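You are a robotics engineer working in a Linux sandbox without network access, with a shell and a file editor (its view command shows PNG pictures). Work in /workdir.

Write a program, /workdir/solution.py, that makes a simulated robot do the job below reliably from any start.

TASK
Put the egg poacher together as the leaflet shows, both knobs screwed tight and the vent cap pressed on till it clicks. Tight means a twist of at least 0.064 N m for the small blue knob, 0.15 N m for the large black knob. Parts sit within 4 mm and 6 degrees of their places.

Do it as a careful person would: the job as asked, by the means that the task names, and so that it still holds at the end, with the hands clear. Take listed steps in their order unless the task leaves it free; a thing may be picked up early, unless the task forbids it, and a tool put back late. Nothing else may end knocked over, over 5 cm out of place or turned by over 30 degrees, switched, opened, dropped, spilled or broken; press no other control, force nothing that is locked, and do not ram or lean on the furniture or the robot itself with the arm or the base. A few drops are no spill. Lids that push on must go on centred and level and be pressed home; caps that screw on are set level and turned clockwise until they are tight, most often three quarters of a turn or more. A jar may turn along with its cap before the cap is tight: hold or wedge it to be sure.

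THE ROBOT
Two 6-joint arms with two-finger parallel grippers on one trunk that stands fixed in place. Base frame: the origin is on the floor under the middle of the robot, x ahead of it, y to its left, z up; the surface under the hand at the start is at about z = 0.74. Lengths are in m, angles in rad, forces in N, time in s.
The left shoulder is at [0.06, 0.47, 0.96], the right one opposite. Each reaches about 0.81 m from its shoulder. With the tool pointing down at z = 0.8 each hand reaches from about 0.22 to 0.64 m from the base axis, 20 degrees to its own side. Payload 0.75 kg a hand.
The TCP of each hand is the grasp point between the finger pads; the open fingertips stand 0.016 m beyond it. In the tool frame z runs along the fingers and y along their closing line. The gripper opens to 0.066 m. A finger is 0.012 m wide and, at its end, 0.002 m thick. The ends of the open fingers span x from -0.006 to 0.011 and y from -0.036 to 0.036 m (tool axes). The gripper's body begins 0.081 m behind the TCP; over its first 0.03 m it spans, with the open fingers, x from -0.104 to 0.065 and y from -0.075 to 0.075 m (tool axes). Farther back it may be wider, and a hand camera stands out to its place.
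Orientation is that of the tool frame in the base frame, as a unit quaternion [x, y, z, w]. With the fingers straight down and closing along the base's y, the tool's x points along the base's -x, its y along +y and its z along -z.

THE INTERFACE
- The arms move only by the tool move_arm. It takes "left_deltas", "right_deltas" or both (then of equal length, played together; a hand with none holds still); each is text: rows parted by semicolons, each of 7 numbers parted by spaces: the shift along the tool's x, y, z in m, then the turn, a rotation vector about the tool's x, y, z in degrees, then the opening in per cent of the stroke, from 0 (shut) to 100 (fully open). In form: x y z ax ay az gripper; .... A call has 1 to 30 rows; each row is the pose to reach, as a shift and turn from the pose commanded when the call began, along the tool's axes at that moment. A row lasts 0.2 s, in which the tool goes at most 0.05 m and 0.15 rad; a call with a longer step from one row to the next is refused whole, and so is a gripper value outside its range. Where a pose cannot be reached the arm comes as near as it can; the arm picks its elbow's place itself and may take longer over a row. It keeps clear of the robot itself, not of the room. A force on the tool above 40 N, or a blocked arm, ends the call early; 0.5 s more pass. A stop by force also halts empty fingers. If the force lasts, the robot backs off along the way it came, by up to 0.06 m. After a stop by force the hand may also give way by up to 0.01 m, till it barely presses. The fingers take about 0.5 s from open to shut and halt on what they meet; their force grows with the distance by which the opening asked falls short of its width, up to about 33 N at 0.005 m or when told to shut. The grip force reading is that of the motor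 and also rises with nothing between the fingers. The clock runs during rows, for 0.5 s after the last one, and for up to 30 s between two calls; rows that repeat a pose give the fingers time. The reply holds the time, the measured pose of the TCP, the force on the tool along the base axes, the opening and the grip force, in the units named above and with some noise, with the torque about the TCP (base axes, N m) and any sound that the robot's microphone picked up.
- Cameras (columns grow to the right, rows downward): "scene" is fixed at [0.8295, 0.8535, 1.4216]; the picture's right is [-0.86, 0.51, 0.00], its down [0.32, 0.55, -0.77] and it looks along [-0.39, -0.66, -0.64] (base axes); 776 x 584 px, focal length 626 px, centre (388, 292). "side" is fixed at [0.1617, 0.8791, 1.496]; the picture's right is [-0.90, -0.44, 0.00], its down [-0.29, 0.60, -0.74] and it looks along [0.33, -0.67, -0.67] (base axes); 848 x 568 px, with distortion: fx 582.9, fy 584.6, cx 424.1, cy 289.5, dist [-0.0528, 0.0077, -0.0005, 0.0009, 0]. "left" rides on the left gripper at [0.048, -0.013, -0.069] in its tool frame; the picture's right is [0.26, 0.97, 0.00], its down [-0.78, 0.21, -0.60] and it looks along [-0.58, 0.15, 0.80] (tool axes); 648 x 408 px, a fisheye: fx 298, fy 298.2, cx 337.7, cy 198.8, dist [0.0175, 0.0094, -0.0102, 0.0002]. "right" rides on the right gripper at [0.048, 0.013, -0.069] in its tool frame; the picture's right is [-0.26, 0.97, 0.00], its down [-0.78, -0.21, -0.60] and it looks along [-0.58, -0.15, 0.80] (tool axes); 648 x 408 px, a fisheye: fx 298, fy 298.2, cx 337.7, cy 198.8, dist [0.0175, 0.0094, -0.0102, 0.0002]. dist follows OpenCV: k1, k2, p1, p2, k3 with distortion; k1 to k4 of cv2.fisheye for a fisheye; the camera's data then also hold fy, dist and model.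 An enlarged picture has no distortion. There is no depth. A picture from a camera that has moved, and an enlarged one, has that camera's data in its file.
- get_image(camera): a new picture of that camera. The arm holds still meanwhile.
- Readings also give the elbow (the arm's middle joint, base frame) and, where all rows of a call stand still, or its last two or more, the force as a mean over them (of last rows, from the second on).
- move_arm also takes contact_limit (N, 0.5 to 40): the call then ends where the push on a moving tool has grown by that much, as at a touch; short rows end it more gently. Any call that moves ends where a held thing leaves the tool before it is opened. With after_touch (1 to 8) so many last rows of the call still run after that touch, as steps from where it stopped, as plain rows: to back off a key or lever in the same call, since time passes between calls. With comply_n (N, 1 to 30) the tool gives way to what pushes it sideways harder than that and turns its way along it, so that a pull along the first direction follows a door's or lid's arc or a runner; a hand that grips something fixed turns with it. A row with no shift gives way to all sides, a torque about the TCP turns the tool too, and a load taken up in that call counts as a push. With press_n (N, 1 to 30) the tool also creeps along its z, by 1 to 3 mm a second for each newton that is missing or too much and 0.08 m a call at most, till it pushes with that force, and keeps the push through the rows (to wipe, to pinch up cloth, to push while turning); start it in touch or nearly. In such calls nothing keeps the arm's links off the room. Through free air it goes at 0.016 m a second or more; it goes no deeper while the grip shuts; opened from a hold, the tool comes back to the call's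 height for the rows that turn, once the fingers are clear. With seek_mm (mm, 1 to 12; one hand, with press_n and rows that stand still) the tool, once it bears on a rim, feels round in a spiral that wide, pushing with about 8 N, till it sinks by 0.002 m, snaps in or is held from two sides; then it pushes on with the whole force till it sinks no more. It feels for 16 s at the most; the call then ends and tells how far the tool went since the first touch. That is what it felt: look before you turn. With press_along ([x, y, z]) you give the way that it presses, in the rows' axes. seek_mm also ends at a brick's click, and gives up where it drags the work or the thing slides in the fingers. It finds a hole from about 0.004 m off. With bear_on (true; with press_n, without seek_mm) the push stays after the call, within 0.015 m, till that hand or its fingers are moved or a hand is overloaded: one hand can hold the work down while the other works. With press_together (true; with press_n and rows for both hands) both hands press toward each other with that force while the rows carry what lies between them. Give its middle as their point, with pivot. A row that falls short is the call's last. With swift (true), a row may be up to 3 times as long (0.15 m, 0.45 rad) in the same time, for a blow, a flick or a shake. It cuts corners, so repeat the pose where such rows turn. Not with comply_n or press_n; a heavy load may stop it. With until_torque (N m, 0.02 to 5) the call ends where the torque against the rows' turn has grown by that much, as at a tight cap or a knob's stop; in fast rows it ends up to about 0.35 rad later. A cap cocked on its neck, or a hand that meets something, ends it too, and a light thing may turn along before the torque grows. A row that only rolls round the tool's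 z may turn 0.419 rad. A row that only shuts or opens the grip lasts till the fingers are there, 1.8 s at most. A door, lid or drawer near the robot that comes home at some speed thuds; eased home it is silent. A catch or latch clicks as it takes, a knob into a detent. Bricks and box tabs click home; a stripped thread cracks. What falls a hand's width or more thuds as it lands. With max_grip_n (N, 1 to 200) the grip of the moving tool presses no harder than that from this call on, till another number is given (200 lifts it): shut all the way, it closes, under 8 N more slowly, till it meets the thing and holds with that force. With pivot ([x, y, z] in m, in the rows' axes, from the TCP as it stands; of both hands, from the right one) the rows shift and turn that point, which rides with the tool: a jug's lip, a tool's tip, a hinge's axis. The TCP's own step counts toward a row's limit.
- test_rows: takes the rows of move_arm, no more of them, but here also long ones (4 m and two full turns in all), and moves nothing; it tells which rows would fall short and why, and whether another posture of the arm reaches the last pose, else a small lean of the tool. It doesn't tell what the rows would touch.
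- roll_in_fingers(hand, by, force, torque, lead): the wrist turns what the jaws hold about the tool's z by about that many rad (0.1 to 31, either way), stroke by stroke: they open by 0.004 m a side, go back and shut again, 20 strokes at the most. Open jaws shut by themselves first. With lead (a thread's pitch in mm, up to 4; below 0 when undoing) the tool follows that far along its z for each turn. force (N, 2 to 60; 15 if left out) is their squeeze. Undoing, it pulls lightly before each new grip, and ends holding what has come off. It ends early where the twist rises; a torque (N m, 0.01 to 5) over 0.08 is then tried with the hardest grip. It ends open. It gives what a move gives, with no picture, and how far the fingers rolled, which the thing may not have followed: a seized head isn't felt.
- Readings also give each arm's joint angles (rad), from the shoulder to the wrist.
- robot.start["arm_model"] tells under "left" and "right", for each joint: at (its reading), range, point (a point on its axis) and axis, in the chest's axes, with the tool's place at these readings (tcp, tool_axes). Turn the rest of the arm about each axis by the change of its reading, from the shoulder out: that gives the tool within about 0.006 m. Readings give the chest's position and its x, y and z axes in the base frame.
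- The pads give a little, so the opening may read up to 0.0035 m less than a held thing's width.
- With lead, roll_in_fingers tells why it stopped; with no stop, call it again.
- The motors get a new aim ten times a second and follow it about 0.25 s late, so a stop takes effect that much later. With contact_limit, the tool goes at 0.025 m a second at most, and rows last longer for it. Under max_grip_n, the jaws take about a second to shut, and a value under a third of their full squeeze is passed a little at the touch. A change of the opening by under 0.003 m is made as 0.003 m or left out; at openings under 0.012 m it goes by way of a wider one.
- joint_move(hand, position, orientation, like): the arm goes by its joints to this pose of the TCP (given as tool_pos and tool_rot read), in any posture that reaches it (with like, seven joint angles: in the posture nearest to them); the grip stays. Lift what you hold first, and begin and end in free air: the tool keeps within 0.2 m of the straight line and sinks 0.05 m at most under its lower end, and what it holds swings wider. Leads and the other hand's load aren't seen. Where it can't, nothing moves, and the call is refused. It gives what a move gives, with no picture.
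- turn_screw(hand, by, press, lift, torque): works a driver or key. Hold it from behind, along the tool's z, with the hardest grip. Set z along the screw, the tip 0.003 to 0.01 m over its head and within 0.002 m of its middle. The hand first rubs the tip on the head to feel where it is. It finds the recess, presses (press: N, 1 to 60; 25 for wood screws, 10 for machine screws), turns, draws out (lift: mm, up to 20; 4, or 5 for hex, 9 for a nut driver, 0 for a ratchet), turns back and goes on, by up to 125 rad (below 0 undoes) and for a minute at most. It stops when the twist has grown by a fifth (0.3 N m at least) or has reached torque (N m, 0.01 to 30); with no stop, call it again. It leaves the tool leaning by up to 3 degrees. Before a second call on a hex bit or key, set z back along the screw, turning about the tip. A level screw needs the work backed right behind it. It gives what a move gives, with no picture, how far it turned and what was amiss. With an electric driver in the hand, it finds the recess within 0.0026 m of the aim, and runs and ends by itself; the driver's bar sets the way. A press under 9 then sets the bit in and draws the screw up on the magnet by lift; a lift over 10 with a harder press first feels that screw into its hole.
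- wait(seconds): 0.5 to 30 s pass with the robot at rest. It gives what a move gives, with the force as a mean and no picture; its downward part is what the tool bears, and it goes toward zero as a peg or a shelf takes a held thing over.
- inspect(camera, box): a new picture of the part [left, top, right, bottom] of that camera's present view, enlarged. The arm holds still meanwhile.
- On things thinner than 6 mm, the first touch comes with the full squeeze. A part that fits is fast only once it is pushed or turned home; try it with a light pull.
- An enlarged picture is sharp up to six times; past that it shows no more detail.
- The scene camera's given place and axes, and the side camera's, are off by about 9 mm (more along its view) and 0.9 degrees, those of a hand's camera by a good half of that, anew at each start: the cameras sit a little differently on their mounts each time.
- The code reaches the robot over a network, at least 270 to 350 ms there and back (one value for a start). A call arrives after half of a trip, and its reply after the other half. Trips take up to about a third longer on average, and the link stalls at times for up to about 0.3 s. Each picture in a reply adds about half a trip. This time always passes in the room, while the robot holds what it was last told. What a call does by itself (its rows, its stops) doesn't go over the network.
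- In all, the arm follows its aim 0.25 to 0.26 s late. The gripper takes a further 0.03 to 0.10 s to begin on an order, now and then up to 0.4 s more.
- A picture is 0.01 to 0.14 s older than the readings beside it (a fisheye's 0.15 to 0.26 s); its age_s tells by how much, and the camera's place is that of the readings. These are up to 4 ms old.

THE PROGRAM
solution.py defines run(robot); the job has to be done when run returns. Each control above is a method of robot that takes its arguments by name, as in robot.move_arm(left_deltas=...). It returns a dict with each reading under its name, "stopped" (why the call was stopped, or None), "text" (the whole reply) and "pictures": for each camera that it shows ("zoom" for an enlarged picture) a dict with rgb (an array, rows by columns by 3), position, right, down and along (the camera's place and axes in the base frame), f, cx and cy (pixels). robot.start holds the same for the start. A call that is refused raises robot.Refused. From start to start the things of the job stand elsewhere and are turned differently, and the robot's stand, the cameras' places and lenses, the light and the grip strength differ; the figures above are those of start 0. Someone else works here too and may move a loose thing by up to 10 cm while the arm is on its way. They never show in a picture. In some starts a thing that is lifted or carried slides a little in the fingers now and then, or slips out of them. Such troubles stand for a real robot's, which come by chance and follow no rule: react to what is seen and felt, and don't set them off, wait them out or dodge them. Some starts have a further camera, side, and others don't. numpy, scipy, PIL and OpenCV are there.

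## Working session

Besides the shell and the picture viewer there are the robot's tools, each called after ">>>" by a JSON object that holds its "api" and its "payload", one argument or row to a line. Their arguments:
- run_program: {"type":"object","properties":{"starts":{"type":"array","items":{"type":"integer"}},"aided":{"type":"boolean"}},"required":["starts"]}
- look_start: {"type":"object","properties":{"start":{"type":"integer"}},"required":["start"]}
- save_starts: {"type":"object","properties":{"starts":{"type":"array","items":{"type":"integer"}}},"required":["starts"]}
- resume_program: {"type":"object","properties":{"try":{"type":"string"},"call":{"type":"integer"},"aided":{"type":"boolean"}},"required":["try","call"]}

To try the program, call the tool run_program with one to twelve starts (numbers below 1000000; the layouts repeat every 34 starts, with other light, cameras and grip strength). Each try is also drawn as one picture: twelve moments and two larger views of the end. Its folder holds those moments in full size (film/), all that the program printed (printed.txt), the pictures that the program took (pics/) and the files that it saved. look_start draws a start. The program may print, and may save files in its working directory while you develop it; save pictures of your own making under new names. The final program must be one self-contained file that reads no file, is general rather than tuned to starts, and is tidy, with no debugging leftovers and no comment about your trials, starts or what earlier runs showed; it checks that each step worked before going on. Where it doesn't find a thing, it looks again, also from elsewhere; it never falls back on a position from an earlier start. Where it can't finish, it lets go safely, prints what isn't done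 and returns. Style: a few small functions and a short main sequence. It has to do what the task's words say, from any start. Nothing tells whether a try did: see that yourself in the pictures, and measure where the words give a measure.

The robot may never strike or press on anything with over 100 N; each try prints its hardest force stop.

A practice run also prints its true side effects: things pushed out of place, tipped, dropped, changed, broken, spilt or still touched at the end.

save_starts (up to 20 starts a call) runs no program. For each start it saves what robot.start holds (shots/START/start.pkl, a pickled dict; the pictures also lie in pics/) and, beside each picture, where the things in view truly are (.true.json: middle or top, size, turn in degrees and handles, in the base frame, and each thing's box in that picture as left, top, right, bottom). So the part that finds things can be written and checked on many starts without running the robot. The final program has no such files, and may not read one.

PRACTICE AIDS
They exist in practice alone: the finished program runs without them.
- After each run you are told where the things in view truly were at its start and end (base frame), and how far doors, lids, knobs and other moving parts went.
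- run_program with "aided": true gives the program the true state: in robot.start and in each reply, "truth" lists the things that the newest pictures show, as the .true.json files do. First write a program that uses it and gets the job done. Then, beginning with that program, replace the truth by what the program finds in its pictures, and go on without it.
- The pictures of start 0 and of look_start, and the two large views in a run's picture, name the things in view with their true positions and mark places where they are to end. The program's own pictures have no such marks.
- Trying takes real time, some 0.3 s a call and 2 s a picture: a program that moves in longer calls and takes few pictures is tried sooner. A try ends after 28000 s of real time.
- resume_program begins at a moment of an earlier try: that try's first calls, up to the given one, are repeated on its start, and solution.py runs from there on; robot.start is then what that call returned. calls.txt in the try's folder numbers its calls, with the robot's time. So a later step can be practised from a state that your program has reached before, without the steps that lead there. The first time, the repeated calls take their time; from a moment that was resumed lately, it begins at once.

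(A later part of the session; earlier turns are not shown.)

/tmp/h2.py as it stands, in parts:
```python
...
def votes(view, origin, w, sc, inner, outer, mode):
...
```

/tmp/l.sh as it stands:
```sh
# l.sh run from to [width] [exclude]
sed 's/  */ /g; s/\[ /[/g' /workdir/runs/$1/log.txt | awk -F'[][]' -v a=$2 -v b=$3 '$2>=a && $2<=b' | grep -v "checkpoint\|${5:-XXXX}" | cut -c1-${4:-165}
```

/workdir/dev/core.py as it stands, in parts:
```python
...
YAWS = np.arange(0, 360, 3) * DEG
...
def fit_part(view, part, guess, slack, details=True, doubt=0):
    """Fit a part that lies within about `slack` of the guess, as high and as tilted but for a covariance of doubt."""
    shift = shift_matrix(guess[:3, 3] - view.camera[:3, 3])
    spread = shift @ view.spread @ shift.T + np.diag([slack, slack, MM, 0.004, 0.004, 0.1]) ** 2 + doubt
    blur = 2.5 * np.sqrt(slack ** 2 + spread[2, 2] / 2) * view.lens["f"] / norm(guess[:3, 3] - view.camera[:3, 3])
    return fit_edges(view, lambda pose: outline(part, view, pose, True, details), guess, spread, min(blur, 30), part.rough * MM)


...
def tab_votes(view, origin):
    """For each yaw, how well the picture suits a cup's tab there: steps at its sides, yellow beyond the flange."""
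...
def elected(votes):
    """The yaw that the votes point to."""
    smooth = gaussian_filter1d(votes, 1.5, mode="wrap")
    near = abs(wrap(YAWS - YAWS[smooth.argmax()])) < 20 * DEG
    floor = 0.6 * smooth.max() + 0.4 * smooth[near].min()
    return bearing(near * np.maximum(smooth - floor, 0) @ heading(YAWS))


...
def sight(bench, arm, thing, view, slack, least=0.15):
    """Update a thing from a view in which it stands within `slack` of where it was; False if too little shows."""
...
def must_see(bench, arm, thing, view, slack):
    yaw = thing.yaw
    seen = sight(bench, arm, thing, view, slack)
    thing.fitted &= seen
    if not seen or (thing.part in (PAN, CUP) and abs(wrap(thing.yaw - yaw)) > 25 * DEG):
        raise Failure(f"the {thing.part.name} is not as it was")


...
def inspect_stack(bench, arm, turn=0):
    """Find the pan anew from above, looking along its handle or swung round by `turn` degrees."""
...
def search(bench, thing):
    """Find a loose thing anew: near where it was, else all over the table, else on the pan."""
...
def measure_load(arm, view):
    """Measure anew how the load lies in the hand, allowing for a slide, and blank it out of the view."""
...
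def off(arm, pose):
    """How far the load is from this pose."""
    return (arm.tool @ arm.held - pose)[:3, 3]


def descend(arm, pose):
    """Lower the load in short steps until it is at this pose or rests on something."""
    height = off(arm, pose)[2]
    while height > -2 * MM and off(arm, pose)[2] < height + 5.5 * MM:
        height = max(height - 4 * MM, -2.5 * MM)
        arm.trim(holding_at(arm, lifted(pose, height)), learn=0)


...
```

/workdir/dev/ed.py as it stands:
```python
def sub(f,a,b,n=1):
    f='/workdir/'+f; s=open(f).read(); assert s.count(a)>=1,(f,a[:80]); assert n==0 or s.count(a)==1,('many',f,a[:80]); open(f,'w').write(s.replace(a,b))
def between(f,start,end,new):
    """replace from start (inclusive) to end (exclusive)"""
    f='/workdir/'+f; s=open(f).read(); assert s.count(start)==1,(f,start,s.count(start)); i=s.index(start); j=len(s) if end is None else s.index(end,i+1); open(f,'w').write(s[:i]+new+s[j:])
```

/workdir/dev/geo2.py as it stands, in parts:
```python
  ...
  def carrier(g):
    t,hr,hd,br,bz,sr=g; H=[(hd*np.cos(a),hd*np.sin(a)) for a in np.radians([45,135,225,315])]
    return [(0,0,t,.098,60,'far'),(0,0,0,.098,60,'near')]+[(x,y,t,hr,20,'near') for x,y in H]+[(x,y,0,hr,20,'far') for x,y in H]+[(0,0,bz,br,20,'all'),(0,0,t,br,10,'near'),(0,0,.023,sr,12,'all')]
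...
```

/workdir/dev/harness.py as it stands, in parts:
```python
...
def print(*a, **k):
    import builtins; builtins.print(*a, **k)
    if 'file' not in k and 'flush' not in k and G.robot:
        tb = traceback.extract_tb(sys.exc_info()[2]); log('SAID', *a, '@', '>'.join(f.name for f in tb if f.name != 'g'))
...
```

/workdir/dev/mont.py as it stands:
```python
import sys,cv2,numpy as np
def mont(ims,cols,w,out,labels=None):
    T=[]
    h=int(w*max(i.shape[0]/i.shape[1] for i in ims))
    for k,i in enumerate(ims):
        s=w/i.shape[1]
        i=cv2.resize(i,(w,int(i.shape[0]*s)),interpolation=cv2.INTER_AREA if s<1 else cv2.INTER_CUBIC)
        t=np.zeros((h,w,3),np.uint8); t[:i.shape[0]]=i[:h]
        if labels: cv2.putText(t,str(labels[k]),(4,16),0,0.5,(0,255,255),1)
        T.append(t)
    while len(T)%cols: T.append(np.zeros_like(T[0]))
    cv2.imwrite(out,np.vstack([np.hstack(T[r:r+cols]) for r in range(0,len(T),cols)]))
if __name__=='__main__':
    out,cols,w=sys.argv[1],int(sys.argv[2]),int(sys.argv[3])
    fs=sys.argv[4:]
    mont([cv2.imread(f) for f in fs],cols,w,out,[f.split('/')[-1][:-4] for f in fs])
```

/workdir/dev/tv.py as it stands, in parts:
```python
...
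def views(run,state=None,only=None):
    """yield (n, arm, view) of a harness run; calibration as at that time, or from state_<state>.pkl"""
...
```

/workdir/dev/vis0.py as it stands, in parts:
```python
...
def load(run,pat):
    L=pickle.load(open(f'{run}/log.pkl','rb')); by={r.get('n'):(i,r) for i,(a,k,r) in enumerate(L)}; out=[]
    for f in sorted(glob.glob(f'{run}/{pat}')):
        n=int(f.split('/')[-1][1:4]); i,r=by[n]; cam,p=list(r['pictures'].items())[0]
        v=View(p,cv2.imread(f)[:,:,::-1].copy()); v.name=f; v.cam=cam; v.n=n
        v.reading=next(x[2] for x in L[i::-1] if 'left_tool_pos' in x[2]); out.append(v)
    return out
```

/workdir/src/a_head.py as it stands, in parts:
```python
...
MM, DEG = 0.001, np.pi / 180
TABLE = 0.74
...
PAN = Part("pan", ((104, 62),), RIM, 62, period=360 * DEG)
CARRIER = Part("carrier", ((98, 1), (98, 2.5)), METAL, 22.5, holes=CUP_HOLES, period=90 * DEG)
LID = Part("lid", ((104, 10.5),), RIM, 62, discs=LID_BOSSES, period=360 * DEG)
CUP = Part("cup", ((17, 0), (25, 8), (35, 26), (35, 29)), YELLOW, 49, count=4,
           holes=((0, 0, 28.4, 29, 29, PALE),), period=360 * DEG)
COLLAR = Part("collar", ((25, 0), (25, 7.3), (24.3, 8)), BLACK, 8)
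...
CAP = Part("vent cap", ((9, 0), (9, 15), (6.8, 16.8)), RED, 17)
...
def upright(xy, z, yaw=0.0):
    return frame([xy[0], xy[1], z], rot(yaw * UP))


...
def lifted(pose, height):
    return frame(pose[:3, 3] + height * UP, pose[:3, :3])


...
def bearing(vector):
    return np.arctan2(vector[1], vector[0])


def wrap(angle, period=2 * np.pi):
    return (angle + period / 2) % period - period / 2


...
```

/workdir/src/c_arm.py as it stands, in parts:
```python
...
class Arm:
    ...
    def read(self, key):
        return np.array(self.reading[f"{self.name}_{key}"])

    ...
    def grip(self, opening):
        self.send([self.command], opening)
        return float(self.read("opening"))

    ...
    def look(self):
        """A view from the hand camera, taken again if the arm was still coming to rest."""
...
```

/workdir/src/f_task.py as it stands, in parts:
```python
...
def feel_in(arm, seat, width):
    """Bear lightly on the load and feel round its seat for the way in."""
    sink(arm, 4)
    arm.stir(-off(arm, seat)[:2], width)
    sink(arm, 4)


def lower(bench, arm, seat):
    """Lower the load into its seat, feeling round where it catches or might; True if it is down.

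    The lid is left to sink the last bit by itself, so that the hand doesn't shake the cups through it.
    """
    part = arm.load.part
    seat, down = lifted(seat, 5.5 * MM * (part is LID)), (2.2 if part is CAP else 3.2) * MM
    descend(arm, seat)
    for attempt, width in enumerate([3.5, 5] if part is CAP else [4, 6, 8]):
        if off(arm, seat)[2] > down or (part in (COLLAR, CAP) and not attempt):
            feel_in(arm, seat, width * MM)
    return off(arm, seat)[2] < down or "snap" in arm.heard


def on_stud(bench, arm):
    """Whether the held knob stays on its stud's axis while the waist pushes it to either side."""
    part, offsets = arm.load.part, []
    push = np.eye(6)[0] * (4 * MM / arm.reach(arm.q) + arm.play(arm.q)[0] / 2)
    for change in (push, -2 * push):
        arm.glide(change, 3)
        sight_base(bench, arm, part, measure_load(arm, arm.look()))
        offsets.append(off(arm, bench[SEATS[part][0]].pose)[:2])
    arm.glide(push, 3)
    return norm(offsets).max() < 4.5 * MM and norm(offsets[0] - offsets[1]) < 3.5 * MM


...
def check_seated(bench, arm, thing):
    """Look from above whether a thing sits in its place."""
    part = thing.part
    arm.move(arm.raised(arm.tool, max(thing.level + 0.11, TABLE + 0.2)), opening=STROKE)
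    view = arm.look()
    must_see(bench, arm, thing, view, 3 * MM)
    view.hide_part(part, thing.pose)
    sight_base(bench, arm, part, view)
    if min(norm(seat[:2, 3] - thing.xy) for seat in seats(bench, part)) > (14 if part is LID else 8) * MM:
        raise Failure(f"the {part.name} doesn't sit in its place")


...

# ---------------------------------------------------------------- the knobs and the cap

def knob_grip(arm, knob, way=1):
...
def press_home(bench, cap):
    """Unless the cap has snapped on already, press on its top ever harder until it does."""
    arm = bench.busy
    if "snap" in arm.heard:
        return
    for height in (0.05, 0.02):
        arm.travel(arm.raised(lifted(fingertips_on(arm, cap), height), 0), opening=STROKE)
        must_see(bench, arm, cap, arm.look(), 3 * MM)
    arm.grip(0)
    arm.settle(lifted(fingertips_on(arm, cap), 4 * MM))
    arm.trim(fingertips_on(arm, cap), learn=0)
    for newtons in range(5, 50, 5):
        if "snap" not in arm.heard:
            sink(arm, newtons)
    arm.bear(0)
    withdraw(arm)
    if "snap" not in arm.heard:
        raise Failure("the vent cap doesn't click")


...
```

```bash
cd /workdir; bash /tmp/l.sh 029_start356 425 545 175
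```

```text
[426] closed right lid op 13.4 tool [505.9 -327.2 62.8] lean 0
[428] load r lid open 13.4 m 0.00 s 0.00 change [0. 0. 0. 0. 0. -0.] at [500.6 -328.6 12.1] yaw -116
[428] PICKED right lid lean 1
[430] load r lid open 13.4 m 0.00 s 0.00 change [0. 0. 0. -0. 0. 0.] at [318.5 30.8 90.5] yaw -37
[432] load r lid open 13.4 m 0.00 s 0.00 change [0. 0. 0. 0. 0. -0.] at [317.4 28.9 70.5] yaw -38
[435] OFFERED lid believed [-0.2 0.1 9.6] 
[437] descended bel [-0.7 -2.2 2.2] F [-7. -12. -4.] op 13.4
[437] DOWN bel [-0.7 -2.2 2.2] F [-7. -12. -4.] op 13.4
[438] bear 2 bel [-0.8 -1.9 -0.2] F [2. 5. 1.] op 13.4
[439] released bel [-0.9 -2.3 -0.7] F [-3. -5. -0.] op 39.5
[442] sight r lid slack 3 True m 0.53 s 0.76 at [316.7 28.2 55.4] yaw -37 votes 0.67
[442] sight r pan slack 3 False m 0.00 s 0.00 at [317.5 30.8 0. ] yaw -37 votes 0.02
[442] INSTALLED lid t 876
[444] sight r collar slack 30 True m 0.91 s 1.00 at [588.5 -522.4 0.1] yaw 0 
[446] sight r collar slack 5 True m 0.80 s 1.00 at [589.1 -522.2 -0.1] yaw 0 
[448] sight r collar slack 2 True m 0.77 s 1.00 at [588.7 -522.2 -0.3] yaw 0 
[452] closed right collar op 48.7 tool [590.1 -521.7 15.4] lean 0
[454] load r collar open 48.7 m 0.74/0.74/0.73/0.73 s 0.77 change [-1.3 -0. -0.4 0. -0. -0. ] at [588.3 -522. 19.3] yaw -0
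[454] PICKED right collar lean 1
[456] load r collar open 48.7 m 0.66/0.66/0.70/0.70 s 0.77 change [-0.1 -0. 0.2 0.1 -0.1 -0. ] at [314.9 29.6 144.7] yaw 64
[456] sight r lid slack 3 True m 0.65 s 0.40 at [316.9 29.2 55.5] yaw -38 votes 1.71
[460] load r collar open 48.7 m 0.68/0.68/0.69/0.70 s 0.77 change [-0. 0. 0.1 0.1 -0.1 0. ] at [316.7 29.1 126.2] yaw 72
[460] sight r lid slack 3 True m 0.57 s 0.51 at [316.3 29.7 56.9] yaw -38 votes 2.74
[463] OFFERED collar believed [0.1 -0.7 19.5] 
[469] descended bel [0.6 1. -0.5] F [1. 1. 8.] op 48.7
[470] bear 4 bel [0.6 1. -0.5] F [-3. -6. 6.] op 48.7
[471] stir 0.004 bel [0.2 -0.2 0.4] F [-3. -5. -1.] op 48.7
[472] bear 4 bel [0.6 0.6 2.1] F [2. 5. 1.] op 48.7
[472] DOWN bel [0.6 0.6 2.1] F [2. 5. 1.] op 48.7
[473] bear 2 bel [0.5 0.4 1.8] F [-1. -3. -1.] op 48.7
[474] released bel [0.6 0.6 2. ] F [-2. -3. -1.] op 65.7
[477] sight r collar slack 3 True m 0.79 s 1.00 at [316.4 29.3 102.5] yaw 72 
[477] sight r lid slack 3 True m 0.64 s 0.61 at [316.2 29. 55.6] yaw -40 votes 0.60
[477] INSTALLED collar t 942
[479] sight r black knob slack 30 True m 0.49 s 1.00 at [476.5 -522.3 -0.5] yaw 0 
[481] sight r black knob slack 5 True m 0.46 s 1.00 at [476.1 -522. -0.1] yaw 0 
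[483] sight r black knob slack 2 True m 0.50 s 1.00 at [475.6 -522. -0.1] yaw 0 
[487] closed right black knob op 34.4 tool [476. -523.2 30.3] lean 0
[489] load r black knob open 34.4 m 0.57/0.58/0.58/0.59 s 0.75 change [-0.3 -0. 0.5 0. 0. 0. ] at [477.6 -523.3 19.9] yaw 0
[489] PICKED right black knob lean 0
[492] load r black knob open 34.4 m 0.32/0.37/0.34/0.41 s 0.79 change [-0.6 0. 1.2 -0. 0. -0. ] at [316.5 29.5 141. ] yaw -130
[492] sight r lid slack 3 True m 0.44 s 0.49 at [315.4 28.3 56.2] yaw -38 votes 1.57
[492] sight r collar slack 2 True m 0.67 s 0.60 at [316.6 28.3 102. ] yaw 72 
[497] load r black knob open 34.4 m 0.23/0.22/0.24/0.27 s 0.79 change [0. 0. 0. 0. 0. 0.] at [317.9 27.8 126.8] yaw -128
[497] sight r lid slack 3 True m 0.46 s 0.51 at [313.4 26.5 58.2] yaw -37 votes 2.05
[497] sight r collar slack 2 True m 0.73 s 0.58 at [316.8 28.5 102.2] yaw 72 
[499] OFFERED black knob believed [0.6 -0.4 12.3] 
[502] descended bel [-0.4 0.6 5.4] F [-0. 1. 6.] op 34.2
[503] bear 4 bel [-0.4 0.6 5.4] F [-4. -10. 2.] op 34.2
[504] stir 0.0035 bel [-1.3 0.1 5.3] F [1. 4. 12.] op 34.2
[505] bear 4 bel [-1.4 0.1 5.3] F [1. 4. 10.] op 34.2
[506] bear 10 bel [-1.4 0.1 5.2] F [-3. -5. 10.] op 34.2
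[507] turned 325 {'until_torque': 0.1} free q6 163 lag 6 Tz 0.05 Fz 8 op 34.2
[508] bear 2 bel [-1.7 -0.5 3.6] F [-6. -10. 1.] op 34.2
[510] load r black knob open 34.2 m 0.28/0.27/0.29/0.31 s 0.77 change [0. 0. 0. 0. 0. 0.] at [316. 28.1 115.9] yaw -93
[510] sight r lid slack 3 True m 0.43 s 0.36 at [314.9 28.3 55.5] yaw -37 votes 2.05
[510] sight r collar slack 2 True m 0.58 s 0.52 at [315.4 28.4 102. ] yaw 72 
[512] load r black knob open 34.2 m 0.27/0.27/0.29/0.24 s 0.77 change [0. 0. 0. 0. 0. 0.] at [315.9 28. 115.8] yaw -93
[512] sight r lid slack 3 True m 0.43 s 0.36 at [314.7 28.1 55.5] yaw -38 votes 2.05
[512] sight r collar slack 2 True m 0.57 s 0.52 at [315.2 28.3 101.9] yaw 72 
[513] ONSTUD True
[513] CAUGHT [0.1 0.4] bel [-1.5 0.1 3.5] F [-2. -2. 4.] op 34.2
[514] bear 2 bel [-1.6 0. 3.5] F [-7. -12. 0.] op 34.2
[515] released bel [-1.9 -0.2 1.5] F [-5. -9. 0.] op 60.3
[516] INSTALLED black knob t 1022
[518] sight r lid slack 3 True m 0.43 s 0.48 at [313.5 28.9 57.9] yaw -38 votes -0.08
[518] sight r collar slack 2 True m 0.77 s 0.60 at [314.6 28.3 102.5] yaw 72 
[520] closed right black knob op 34.2 tool [313.8 28.4 143. ] lean 0
[522] turned 270 {'until_torque': 0.07} free q6 163 lag 5 Tz 0.09 Fz 20 op 34.2
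[526] closed right black knob op 34.2 tool [315.1 27. 140.4] lean 0
[528] turned 271 {'until_torque': 0.07} free q6 162 lag 7 Tz 0.00 Fz 13 op 34.2
[532] closed right black knob op 34.2 tool [315.1 26.7 141.7] lean 0
[534] turned 272 {'until_torque': 0.07} free q6 163 lag 5 Tz 0.07 Fz 19 op 34.2
[540] closed right black knob op 34.2 tool [313.6 27.5 140.6] lean 0
[542] turned 270 {'until_torque': 0.07} free q6 163 lag 5 Tz 0.08 Fz 13 op 34.2
```

```bash
cd /workdir; python3 - <<'E'
import glob,re,numpy as np
for nm in ('blue knob','black knob','collar','vent cap'):
    rows=[]
    for run in sorted(glob.glob('runs/02[1-6]_*')):
        try: L=open(run+'/log.txt').read().split('\n')
        except: continue
        for i,l in enumerate(L):
            if 'OFFERED '+nm in l:
                seg=L[i+1:i+14]
                d=[s for s in seg if 'descended' in s and 'TRUE' in s]; st=[s for s in seg if 'stir' in s and 'TRUE' in s]
                g=lambda s:np.array(re.search(r'TRUE off seat \[([^\]]*)\]',s)[1].split(),float)
                if d: rows.append(np.r_[g(d[0]), g(st[0]) if st else [np.nan]*3])
    r=np.array(rows); o=np.hypot(r[:,0],r[:,1])
    print(nm,len(r),'lateral at descend: ',np.sort(o).round(1)); print('  z',r[np.argsort(o),2].round(1)); print('  after stir lat',np.hypot(r[:,3],r[:,4])[np.argsort(o)].round(1)); print('  after stir z',r[np.argsort(o),5].round(1))
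E
```

```text
blue knob 36 lateral at descend:  [0.  0.  0.  0.  0.  0.  0.  0.  0.  0.  0.  0.  0.  0.  0.  0.  0.  0.
 0.  0.  0.  0.  0.  0.  0.  1.  1.  1.4 2.2 3.  3.6 3.6 3.6 4.1 4.2 4.5]
  z [7.2 7.2 7.2 7.2 7.2 7.2 7.2 7.2 7.2 7.2 7.2 7.2 7.2 7.2 7.2 6.2 7.2 7.2
 6.2 7.2 7.2 6.2 7.2 7.2 7.2 8.2 8.2 8.2 6.2 9.2 6.2 9.2 8.2 8.2 6.2 8.2]
  after stir lat [0.  0.  0.  0.  0.  0.  0.  0.  0.  0.  0.  0.  0.  0.  0.  0.  0.  0.
 0.  0.  0.  0.  0.  0.  0.  1.  1.  1.  3.6 0.  3.6 0.  0.  0.  4.2 0. ]
  after stir z [7.2 7.2 7.2 7.2 7.2 7.2 7.2 7.2 7.2 7.2 7.2 7.2 7.2 7.2 7.2 7.2 7.2 7.2
 7.2 7.2 7.2 7.2 7.2 7.2 7.2 7.2 8.2 8.2 6.2 7.2 6.2 7.2 7.2 7.2 6.2 7.2]
black knob 22 lateral at descend:  [0.  0.  0.  0.  0.  0.  0.  0.  0.  0.  0.  0.  0.  0.  1.  1.  1.  2.
 2.2 3.2 4.1 5.4]
  z [ 6.5  6.5  6.5  6.5  6.5  6.5  5.5  6.5  6.5  6.5  6.5  6.5  6.5  6.5
  6.5  8.5  6.5 10.5  7.5  8.5  8.5  9.5]
  after stir lat [0.  0.  0.  0.  0.  1.  0.  0.  1.  0.  0.  0.  0.  1.  0.  0.  0.  0.
 4.5 2.  0.  0. ]
  after stir z [6.5 6.5 6.5 6.5 6.5 6.5 6.5 6.5 6.5 6.5 6.5 6.5 6.5 6.5 6.5 6.5 6.5 6.5
 8.5 8.5 6.5 6.5]
collar 25 lateral at descend:  [0.  0.  0.  0.  0.  0.  0.  0.  1.  1.  1.  1.  1.  1.  1.  1.  1.  1.
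 1.  1.  1.4 1.4 2.2 3.2 3.6]
  z [ 1.  0.  0.  1.  0.  0.  0.  1.  0.  0.  0.  5.  1.  0.  0.  0.  0.  0.
  1.  0.  0.  0.  8. 14.  8.]
  after stir lat [nan nan  0.  1.  1.  1.  0.  1.  1. nan nan  0.  1. nan nan nan  1.  1.
  0.  1. nan  0.  1.  0.  1.]
  after stir z [nan nan  0.  0.  0.  0.  0.  0.  0. nan nan  0.  0. nan nan nan  0.  0.
  0.  0. nan  0.  0.  1.  0.]
vent cap 19 lateral at descend:  [ 0.   0.1  0.3  0.5  0.5  0.6  0.8  0.9  0.9  0.9  0.9  1.1  2.3  2.5
  2.8  3.4  3.4  4.2 16.5]
  z [ 0.  0.  0.  0.  1.  0.  0.  0.  0.  0.  5.  0.  7.  7.  6.  7.  7. 15.
 -2.]
  after stir lat [ 0.   0.9  0.8  0.5  1.4  0.8  0.3  0.9  1.6  1.2  0.8  0.9  1.3  0.5
  0.6  3.4  2.8  1.5 16.5]
  after stir z [ 0.  0.  0.  0.  0.  0.  0. -1.  0.  0.  0.  0.  0.  0.  0.  6.  7.  3.
 -2.]
```

```bash
cd /workdir; ls -t /tmp/*.py | head -8; cat $(ls -t /tmp/*.py | head -5 | grep -v cy[23] | head -2); cat dev/replay.py
```

```text
/tmp/cy3.py
/tmp/t12.py
/tmp/t11.py
/tmp/e.py
/tmp/t10.py
/tmp/t9.py
/tmp/t8.py
/tmp/t7.py
import sys,re; sys.path.insert(0,'/workdir/dev')
from tv import *
run='runs/029_start356'
for n,a,v in views(run,only=[412,415,417,442,456,477,491,573,575,628,633]):
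    rim=fit_part(v,PAN if n<440 else LID,upright((.317,.03) if n<560 else (.309,.023),TABLE+(0 if n<440 else .056),-37*DEG),6*MM); out=[]
    for h in (98,8,-82,-172):
        f=fit_part(v,CUP,upright(rim.xy+.056*heading(h*DEG)[:2],TABLE+.0225,h*DEG),2*MM); vt=tab_votes(v,f.pose[:3,3])-(abs(wrap(YAWS-h*DEG))>30*DEG)
        out.append('%.0f(%.2f m%.2f)'%(np.degrees(elected(vt)),vt.max(),f.match))
    print(n,*out)
import sys,re; sys.path.insert(0,'/workdir/dev')
from tv import *
E=[]
for run in sys.argv[2:][int(sys.argv[1])::2]:
    txt=open(run+'/log.txt').read(); c=[int(m[1]) for m in re.finditer(r'\[(\d+)\] INSTALLED cup',txt)]; l=re.search(r'\[(\d+)\] PICKED \w+ lid',txt[txt.rfind('INSTALLED cup'):])
    if len(c)<4 or not l: continue
    ns=[int(m[1]) for m in re.finditer(r'\[(\d+)\]  sight . pan slack 6',txt) if c[-1]<int(m[1])<int(l[1])][:2]
    vs=[v for _,a,v in views(run,only=ns)]
    if len(vs)<2 or not vs[0].truth: continue
    T=truth_of(vs[0],'cup'); car=truth_of(vs[0],'carrier')[0]; out=[]
    pan=[fit_part(v,PAN,truth_of(v,'pan')[0],6*MM).xy-truth_of(v,'pan')[0][:2,3] for v in vs]
    for t in T:
        y=bearing(t[:,0]); votes=[]
        for v,d in zip(vs,pan):
            f=fit_part(v,CUP,upright(t[:2,3]+d,TABLE+.0225,y),2*MM); votes.append(tab_votes(v,f.pose[:3,3])-(abs(wrap(YAWS-y))>30*DEG))
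        e=[np.degrees(wrap(elected(x)-y)) for x in (*votes,sum(votes))]; out.append('%.0f/%.0f=%.1f(%.1f)'%(*e,sum(votes).max()))
    print(run[5:],*out,flush=True)
"""replay.py run [last call]: run the try's own code on its recorded replies, with logging; saves states and notes for tv.py."""
import sys,os,pickle,types,traceback,cv2,numpy as np
sys.path.insert(0,'/workdir/dev')
run='/workdir/runs/'+sys.argv[1]; last=int(sys.argv[2]) if len(sys.argv)>2 else 10**9
src=open(run+'/solution.py').read().split('# ---------------------------------------------------------------- recorder')[0]
if not os.path.exists(run+'/raw.pkl'): os.rename(run+'/log.pkl',run+'/raw.pkl')
L=pickle.load(open(run+'/raw.pkl','rb')); os.chdir(run); open('log.txt','w').close()
H=open('/workdir/dev/harness.py').read().split('_on_stud = on_stud')[0].replace("    cv2.imwrite(f'i{n:04d}.png', view.lens['rgb'][:, :, ::-1])\n",'')
H+='''
def angles(arm, knob): return 'q6 %.0f lag %.0f Tz %.2f Fz %.0f op %.1f' % (np.degrees(arm.q @ arm.clockwise), 1000 * (arm.command - arm.q) @ arm.clockwise, arm.read('ft_torque')[2], force(arm)[2], 1000 * arm.read('opening'))
def whole(bench): return ''
def vs_truth(part, pose): return 'at %s yaw %.0f' % ((pose[:3, 3] - TABLE * UP) * 1000, np.degrees(bearing(pose[:, 0])))
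_true_of = true_of
def true_of(part, xy): return None if part is VENT or sys._getframe(1).f_code.co_name in ('vs_seat',) else (np.zeros(3), 0, 0)
wrapped('close_on', lambda r, arm, thing: log(' closed', arm.name, thing.part.name, 'op %.1f' % (1000 * arm.read('opening')), 'tool', (arm.tool[:3, 3] - TABLE * UP) * 1000, 'lean %.0f' % np.degrees(np.arccos(min(1, -arm.tool[2, 2])))))
wrapped('on_stud', lambda r, bench, arm: log('ONSTUD', r))
_run = run
def run(robot): guarded(robot, _run)
'''
S=types.ModuleType('S'); sys.modules['S']=S; exec(compile(src+H,'replayed.py','exec'),S.__dict__)
class Done(Exception): pass
class Robot:
    class Refused(Exception): pass
    def __init__(s):
        s.i=0; s.start=dict(L[0][2]); s.start['pictures']={k:{**v,'rgb':cv2.imread(f'pics/000_{k}.png')[:,:,::-1].copy()} for k,v in s.start['pictures'].items()}; s.off=False
    def __getattr__(s,name):
        def f(**kw):
            s.i+=1
            if s.i>=len(L) or s.i>last: raise Done()
            n,k,r=L[s.i]; r=dict(r)
            if n!=name: print('DIVERGED',s.i,n,name); raise Done()
            if k!=kw and not s.off:
                a,b=([float(x) for x in next(v for kk,v in d.items() if 'deltas' in kk).replace(';',' ').split()] for d in (k,kw))
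                if len(a)!=len(b) or abs(np.subtract(a,b)).max()>.05: s.off=True; print('rows differ from call',s.i)
            if name=='get_image': r['pictures']={c:{**v,'rgb':cv2.imread(f'i{s.i:04d}.png')[:,:,::-1].copy()} for c,v in r['pictures'].items()}
            return r
        return f
S.run(Robot())
```

```bash
cd /workdir; ls runs/029_start356 | grep -v "^i0" | head -30; cat dev/tv.py; export OMP_NUM_THREADS=1; (python3 /tmp/t11.py 0 runs/02[56]_* & python3 /tmp/t11.py 1 runs/02[56]_* ; wait) 2>&1 | tail -30
```

```text
calls.txt
film
film.png
log.pkl
log.txt
pics
printed.txt
raw.pkl
solution.py
state_black10.pkl
state_blue3.pkl
state_cap12.pkl
state_carrier2.pkl
state_collar9.pkl
state_cup4.pkl
state_cup5.pkl
state_cup6.pkl
state_cup7.pkl
state_dragged.pkl
state_fastened_black.pkl
state_fastened_blue.pkl
state_lid8.pkl
state_survey.pkl
state_tight_black.pkl
state_tight_blue.pkl
"""Offline helpers."""
import sys,pickle,glob,time; sys.path.insert(0,'/workdir/dev')
from core import *; from layouts import layout,conv; from mont import mont
np.set_printoptions(precision=1,suppress=True,linewidth=200)
P=dict(pan=PAN,carrier=CARRIER,lid=LID,cup=CUP,collar=COLLAR,blue=BLUE_KNOB,black=BLACK_KNOB,cap=CAP)
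class Fake:
    def __init__(s,i): s.start=pickle.load(open(f'/workdir/shots/{i}/start.pkl','rb'))
def canvas(v,s=1,mask=True):
    im=v.lens['rgb'][:,:,::-1].copy()
    if mask:
        e=cv2.morphologyEx(v.free,cv2.MORPH_GRADIENT,np.ones((2,2)))>0; im[e]=(160,0,160)
    return cv2.resize(im,None,fx=s,fy=s,interpolation=cv2.INTER_CUBIC)
def dots(im,v,X,col=(0,0,255),s=1):
    for u in v.pixels(X):
        x,y=int(round((u[0]+.5)*s-.5)),int(round((u[1]+.5)*s-.5))
        if 0<=x<im.shape[1] and 0<=y<im.shape[0]: im[y:y+2,x:x+2]=col
def show(im,v,part,pose,col=(0,0,255),s=1,txt=None):
    dots(im,v,apply(pose,outline(part,v,pose)[0]),col,s)
    if txt: u=(v.pixels(pose[:3,3])*s).astype(int); cv2.putText(im,txt,(int(u[0]),int(u[1])),0,.45,col,1)
def replay(run,start):
    """yield (arm, picture) for the hand pictures of an old-format run"""
    L=pickle.load(open(f'{run}/log.pkl','rb')); r=Fake(start); A={h:Arm(r,h) for h in('left','right')}; last=None
    for h,a in A.items(): a.calibrate_mount(r.start['pictures'][h])
    for name,k,rep in L[1:]:
        if 'left_tool_pos' in rep: last=rep
        if name=='get_image' and k['camera'] in A:
            f=glob.glob(f"{run}/i{rep['n']:03d}.png")
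            if f:
                a=A[k['camera']]; a.take_in(last); p=dict(rep['pictures'][k['camera']]); p['rgb']=cv2.imread(f[0])[:,:,::-1].copy(); yield a,p,rep['n']
def views(run,state=None,only=None):
    """yield (n, arm, view) of a harness run; calibration as at that time, or from state_<state>.pkl"""
    L=pickle.load(open(f'{run}/log.pkl','rb')); s=int(run.rstrip('/').split('start')[-1].split('_')[0])
    r=Fake(s%34); 
    if 'arm_model' in L[0][2]:
        for h in('left','right'): L[0][2]['pictures'][h]['rgb']=r.start['pictures'][h]['rgb']
        r.start=L[0][2]
    A={h:Arm(r,h) for h in('left','right')}; S=state and pickle.load(open(state if '/' in state else f'{run}/state_{state}.pkl','rb'))
    for i,(name,k,rep) in enumerate(L):
        if name=='note' and 'view' in k and (only is None or k['view'] in only):
            i-=L[i-1][0]=='wait'; a=A[k['arm']]; p=dict(L[i-1][2]['pictures'][a.name]); p['rgb']=cv2.imread(f"{run}/i{k['view']:04d}.png")[:,:,::-1].copy()
            a.error,a.error_spread,a.mount,a.white=k['error'],k['spread'],k['mount'],k['white']
            if S:
                d=[x for x in S['arms'] if x['name']==a.name][0]; a.error,a.error_spread=d['error'],d['error_spread']
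            a.q=k['q']; a.reading={a.name+'_opening':k['opening']}
            v=a.view_of(p); v.truth=L[i-1][2].get('truth'); v.tool=a.tool
            yield k['view'],a,v
def truth_of(v,name):
    t=v.truth; t=t['things'] if isinstance(t,dict) else t
    HALF = dict(pan=31, carrier=11.25, lid=31, cup=24.5, collar=4, blue=10.5, black=14.5, cap=8.5)
    return [upright(c,x['centre'][2]-HALF[n]*MM,y) for x in t for n,c,y in conv([x]) if n==name]
def sheet(ims,cols=2,width=648,out='/tmp/o.png'):
    import subprocess; fs=[]
    for name,im in ims: f=f'/tmp/_{name}.png'; cv2.imwrite(f,im); fs.append(f)
    subprocess.run(['python3','/workdir/dev/mont.py',out,str(cols),str(width)]+fs)
def pics(run,ns): return [(f'{run[-3:]}_{n}',cv2.imread(f'/workdir/runs/{run}/i{n:04d}.png')) for n in ns]
PARTS={p.name:p for p in P.values()}
def thaw(r,run='020'):
    v=View({**r['lens'],'rgb':cv2.imread(f"/workdir/runs/{r.get('run',run)}_start{r['s']}/i{r['n']:04d}.png")[:,:,::-1].copy()},r['white'])
    v.free=np.unpackbits(r['free'])[:408*648].reshape(408,648).copy(); v.camera,v.spread,v.tool=r['camera'],r['spread'],r['tool']
    if r['load']: v.hide_part(PARTS[r['load'][0]],r['tool']@r['load'][1])
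    return v
def crop(v,point,size,out=120):
    c=v.pixels(point); s=size*v.lens['f']/norm(point-v.camera[:3,3]); k=2*s/out
    M=np.array([[k,0,c[0]-s],[0,k,c[1]-s]])
    return cv2.warpAffine(v.lens['rgb'][:,:,::-1],M,(out,out),flags=cv2.INTER_CUBIC|cv2.WARP_INVERSE_MAP),lambda X:(v.pixels(X)-(c-s))/k
def grid(ims,cols,out='/tmp/o.png'):
    ims=ims+[0*ims[0]]*(-len(ims)%cols); cv2.imwrite(out,np.vstack([np.hstack(ims[i:i+cols]) for i in range(0,len(ims),cols)]))
def calls(run,a,b,rows=False):
    L=pickle.load(open(f'/workdir/runs/{run}/log.pkl','rb')); r=Fake(0); r.start={**L[0][2],'pictures':{h:{**L[0][2]['pictures'][h],'rgb':r.start['pictures'][h]['rgb']} for h in('left','right')}}
    for name,k,rep in L:
        if name=='move_arm' and a<=rep.get('n',0)<=b:
            h='left' if 'left_deltas' in k else 'right'; R=np.array([x.split() for x in k[h+'_deltas'].split(';')],float)
            q=np.array(rep[h+'_joint angles'])[JOINTS]
            print(rep['n'],h[0],len(R),'rows to',R[-1,:3]*1000,R[-1,3:6].round(),'%.0f'%R[-1,6],'pos',np.array(rep[h+'_tool_pos'])*1000-[0,0,740],'q',' '.join('%.2f'%x for x in q),'F',np.round(rep[h+'_force']).astype(int),'STOP' if rep['stopped'] else '', 'swift' if k.get('swift') else '')
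            if rows: print(R[:,:6]*[1000,1000,1000,1,1,1])
025_start191 -2/1=-1.2(1.4) -1/-3=-1.9(2.2) 3/-2=0.3(0.8) -1/-0=-0.5(1.8)
025_start186 -2/-1=-1.1(1.8) -1/-1=-0.7(2.0) -2/-1=-1.2(1.0) -5/-1=-2.6(1.0)
026_start245 -3/2=-0.7(0.8) -1/-10=-3.6(1.2) 3/-4=0.2(0.9) -1/1=0.3(1.7)
026_start247 -1/-1=-1.0(1.6) -2/0=-0.4(1.6) 1/2=1.9(0.5) 0/0=0.2(2.4)
026_start250 -2/0=-1.4(1.3) -1/-1=-0.7(2.5) -1/-1=-0.9(1.0) -1/-0=-0.5(1.8)
026_start253 -3/-0=-1.7(1.1) 1/-2=-0.1(0.9) 0/-2=-0.6(2.4) 0/-1=-0.3(1.8)
026_start255 -0/-1=-0.2(1.7) -0/1=0.6(2.5) -0/-1=-0.6(1.7) 2/1=1.4(0.8)
026_start258 1/-0=0.1(2.4) -3/0=-1.5(1.1) 0/-0=0.3(0.7) -1/-0=-0.5(1.7)
026_start264 -5/-0=-0.4(0.3) -0/-12=-3.0(1.5) 0/-1=-0.3(0.8) -2/-2=-1.9(1.6)
026_start268 0/1=0.6(1.6) -0/-1=-0.4(2.5) 3/0=1.9(0.7) -0/1=0.8(1.7)
```

```bash
cd /workdir; cat > /tmp/t13.py <<'E'
import sys,re; sys.path.insert(0,'/workdir/dev')
from tv import *
for run in sys.argv[2:][int(sys.argv[1])::2]:
    try: txt=open(run+'/log.txt').read()
    except Exception: print(run,'no log'); continue
    c=[int(m[1]) for m in re.finditer(r'\[(\d+)\] INSTALLED cup',txt)]; l=re.search(r'\[(\d+)\] PICKED \w+ lid',txt[txt.rfind('INSTALLED cup'):])
    if len(c)<4 or not l: continue
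    ns=[int(m[1]) for m in re.finditer(r'\[(\d+)\]  sight . pan slack 6',txt) if c[-1]<int(m[1])<int(l[1])][:2]
    vs=[v for _,a,v in views(run,only=ns)]
    S=[pickle.load(open(f,'rb')) for f in glob.glob(run+'/state_cup*.pkl')]; S=max(S,key=lambda s:s['n'])
    T=S['things']; car=[t for t in T if t['part']=='carrier'][0]; pan=[t for t in T if t['part']=='pan'][0]; cy=bearing(car['pose'][:,0])
    d=[fit_part(v,PAN,pan['pose'],6*MM).xy-pan['pose'][:2,3] for v in vs]; out=[]; P=[]
    for t in T:
        if t['part']!='cup': continue
        y=bearing(t['pose'][:,0]); votes=[]; ps=[]
        for v,dd in zip(vs,d):
            f=fit_part(v,CUP,upright(t['pose'][:2,3]+dd,TABLE+.0225,y),2*MM); votes.append(tab_votes(v,f.pose[:3,3])-(abs(wrap(YAWS-y))>30*DEG)); ps.append(f.xy-dd)
        P.append(np.mean(ps,0))
        e=[np.degrees(wrap(elected(x)-cy-45*DEG,90*DEG)) for x in (*votes,sum(votes))]; out.append('%3.0f/%3.0f=%4.1f(%.1f)'%(*e,sum(votes).max()))
    P=np.array(P); P-=P.mean(0); ref=np.mean([wrap(bearing(p)-cy-45*DEG,90*DEG) for p in P])
    print(run[5:],*out,'ring %.1f pan %.1f'%(np.degrees(ref),np.degrees(wrap(bearing(pan['pose'][:,0])-cy,90*DEG))),flush=True)
E
export OMP_NUM_THREADS=1; (python3 /tmp/t13.py 0 runs/02[79]_* & python3 /tmp/t13.py 1 runs/02[79]_* ; wait) 2>&1 | sort | tail -30
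```

```text
027_start312  -2/ -3=-2.4(1.1)   1/  0= 0.3(1.7)  -5/ -4=-4.1(1.4)  -3/ -3=-2.9(2.5) ring -1.7 pan -4.9
027_start316  -0/  0=-0.1(2.4)  -1/  1=-0.2(1.0)  -1/  1=-0.0(1.3)  -2/ -2=-2.3(1.6) ring 0.5 pan -0.4
029_start307   1/  1= 1.3(1.8)   1/  1= 1.0(2.5)   3/ -2= 0.1(0.9)   1/  2= 1.3(1.8) ring 0.6 pan -0.0
029_start356   0/  0= 0.3(0.9)  -0/ -0=-0.2(2.5)  -0/  1= 0.6(1.7)   1/  1= 0.8(1.7) ring 0.8 pan 2.0
runs/027_start306 no log
runs/027_start308 no log
runs/027_start309 no log
runs/027_start311 no log
runs/027_start313 no log
runs/027_start314 no log
runs/027_start315 no log
runs/027_start317 no log
runs/029_start310 no log
runs/029_start312 no log
runs/029_start352 no log
runs/029_start353 no log
runs/029_start354 no log
runs/029_start355 no log
runs/029_start357 no log
runs/029_start358 no log
runs/029_start359 no log
runs/029_start360 no log
```

```bash
cd /workdir; nproc; export OMP_NUM_THREADS=1; (for s in 352 353 354 355 310; do python3 dev/replay.py 029_start$s 520 >/dev/null 2>&1; done &  for s in 357 358 359 360 312; do python3 dev/replay.py 029_start$s 520 > /dev/null 2>&1; done; wait) > /tmp/rep.log 2>&1 &
cat > /tmp/e.py <<'E'
import sys; sys.path.insert(0,'/workdir/dev')
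from ed import *
F='/workdir/src/f_task.py'
between(F,'def lower(bench, arm, seat):','def on_stud(', '''def is_down(arm, seat):
    """Whether the load has gone into its seat, and not just up between the fingers."""
    part = arm.load.part
    depth = (2.2 if part is CAP else 3.2) * MM
    if part in (COLLAR, CAP) and off(arm, seat)[2] < depth:
        measure_load(arm, arm.look())
        depth = 4.5 * MM
    return off(arm, seat)[2] < depth or "snap" in arm.heard


def lower(bench, arm, seat):
    """Lower the load into its seat, feeling round where it catches; True if it is down.

    The lid is left to sink the last bit by itself, so that the hand doesn't shake the cups through it.
    """
    part = arm.load.part
    seat = lifted(seat, 5.5 * MM * (part is LID))
    descend(arm, seat)
    if part is CAP:
        feel_in(arm, seat, 3.5 * MM)
    for width in [5] if part is CAP else [4, 6, 8]:
        if is_down(arm, seat):
            return True
        feel_in(arm, seat, width * MM)
    return is_down(arm, seat)


''')
sub(F,'''        must_see(bench, arm, cap, arm.look(), 3 * MM)
    arm.grip(0)''','''        view = arm.look()
        if not sight(bench, arm, cap, view, 3 * MM):
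            must_see(bench, arm, cap, view, 0.02)
    arm.grip(0)''')
sub(F,'''# ---------------------------------------------------------------- the knobs and the cap
''','''def turned_cups(bench, carrier):
    """The cups whose tabs don't point outward; they no longer count as fitted."""
    cups = [thing for thing in bench.stack if thing.part is CUP]
    for turn in (90, 0):
        view = inspect_stack(bench, bench.busy, turn)
        for cup in cups:
            sight(bench, bench.busy, cup, view, 2 * MM)
    for cup in cups:
        cup.fitted = abs(wrap(cup.yaw - carrier.yaw - 45 * DEG, CARRIER.period)) < 4.5 * DEG
    return [cup for cup in cups if not cup.fitted]


# ---------------------------------------------------------------- the knobs and the cap
''')
E
python3 /tmp/e.py; cat dev/ed.py; cat src/g_run.py; grep -n "def lower" -B14 -A22 src/f_task.py
```

```text
2
def sub(f,a,b,n=1):
    f='/workdir/'+f; s=open(f).read(); assert s.count(a)>=1,(f,a[:80]); assert n==0 or s.count(a)==1,('many',f,a[:80]); open(f,'w').write(s.replace(a,b))
def between(f,start,end,new):
    """replace from start (inclusive) to end (exclusive)"""
    f='/workdir/'+f; s=open(f).read(); assert s.count(start)==1,(f,start,s.count(start)); i=s.index(start); j=len(s) if end is None else s.index(end,i+1); open(f,'w').write(s[:i]+new+s[j:])
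def run(robot):
    bench = Bench(robot)
    try:
        survey(bench)
        persist(bench, bench[PAN], bring_pan)
        for thing in in_order(bench, SEATS):
            persist(bench, thing, assemble)
        print("The egg poacher is put together.")
    except Failure as trouble:
        missing = [thing.part.name for thing in bench.things if not thing.fitted]
        print(f"Not done, as {trouble}. Not fitted: {', '.join(missing) or 'nothing'}.")
    try:
        free_hand(bench)
        bench.use(None)
    except Failure as trouble:
        print(f"The hand is not clear, as {trouble}.")
171-    for _ in range(5):
172-        before = arm.tool[2, 3]
173-        arm.bear(newtons)
174-        if arm.tool[2, 3] > before - 1.5 * MM:
175-            return
176-
177-
178-def feel_in(arm, seat, width):
179-    """Bear lightly on the load and feel round its seat for the way in."""
180-    sink(arm, 4)
181-    arm.stir(-off(arm, seat)[:2], width)
182-    sink(arm, 4)
183-
184-
185:def lower(bench, arm, seat):
186-    """Lower the load into its seat, feeling round where it catches or might; True if it is down.
187-
188-    The lid is left to sink the last bit by itself, so that the hand doesn't shake the cups through it.
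189-    """
190-    part = arm.load.part
191-    seat, down = lifted(seat, 5.5 * MM * (part is LID)), (2.2 if part is CAP else 3.2) * MM
192-    descend(arm, seat)
193-    for attempt, width in enumerate([3.5, 5] if part is CAP else [4, 6, 8]):
194-        if off(arm, seat)[2] > down or (part in (COLLAR, CAP) and not attempt):
195-            feel_in(arm, seat, width * MM)
196-    return off(arm, seat)[2] < down or "snap" in arm.heard
197-
198-
199-def on_stud(bench, arm):
200-    """Whether the held knob stays on its stud's axis while the waist pushes it to either side."""
201-    part, offsets = arm.load.part, []
202-    push = np.eye(6)[0] * (4 * MM / arm.reach(arm.q) + arm.play(arm.q)[0] / 2)
203-    for change in (push, -2 * push):
204-        arm.glide(change, 3)
205-        sight_base(bench, arm, part, measure_load(arm, arm.look()))
206-        offsets.append(off(arm, bench[SEATS[part][0]].pose)[:2])
207-    arm.glide(push, 3)Traceback (most recent call last):
  File "/tmp/e.py", line 4, in <module>
    between(F,'def lower(bench, arm, seat):','def on_stud(', '''def is_down(arm, seat):
    ~~~~~~~^^^^^^^^^^^^^^^^^^^^^^^^^^^^^^^^^^^^^^^^^^^^^^^^^^^^^^^^^^^^^^^^^^^^^^^^^^^^
        """Whether the load has gone into its seat, and not just up between the fingers."""
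        ^^^^^^^^^^^^^^^^^^^^^^^^^^^^^^^^^^^^^^^^^^^^^^^^^^^^^^^^^^^^^^^^^^^^^^^^^^^^^^^^^^^
    ...<24 lines>...
    
    
    ''')
    ^^^^
  File "/workdir/dev/ed.py", line 5, in between
    f='/workdir/'+f; s=open(f).read(); assert s.count(start)==1,(f,start,s.count(start)); i=s.index(start); j=len(s) if end is None else s.index(end,i+1); open(f,'w').write(s[:i]+new+s[j:])
                       ~~~~^^^
FileNotFoundError: [Errno 2] No such file or directory: '/workdir//workdir/src/f_task.py'
```

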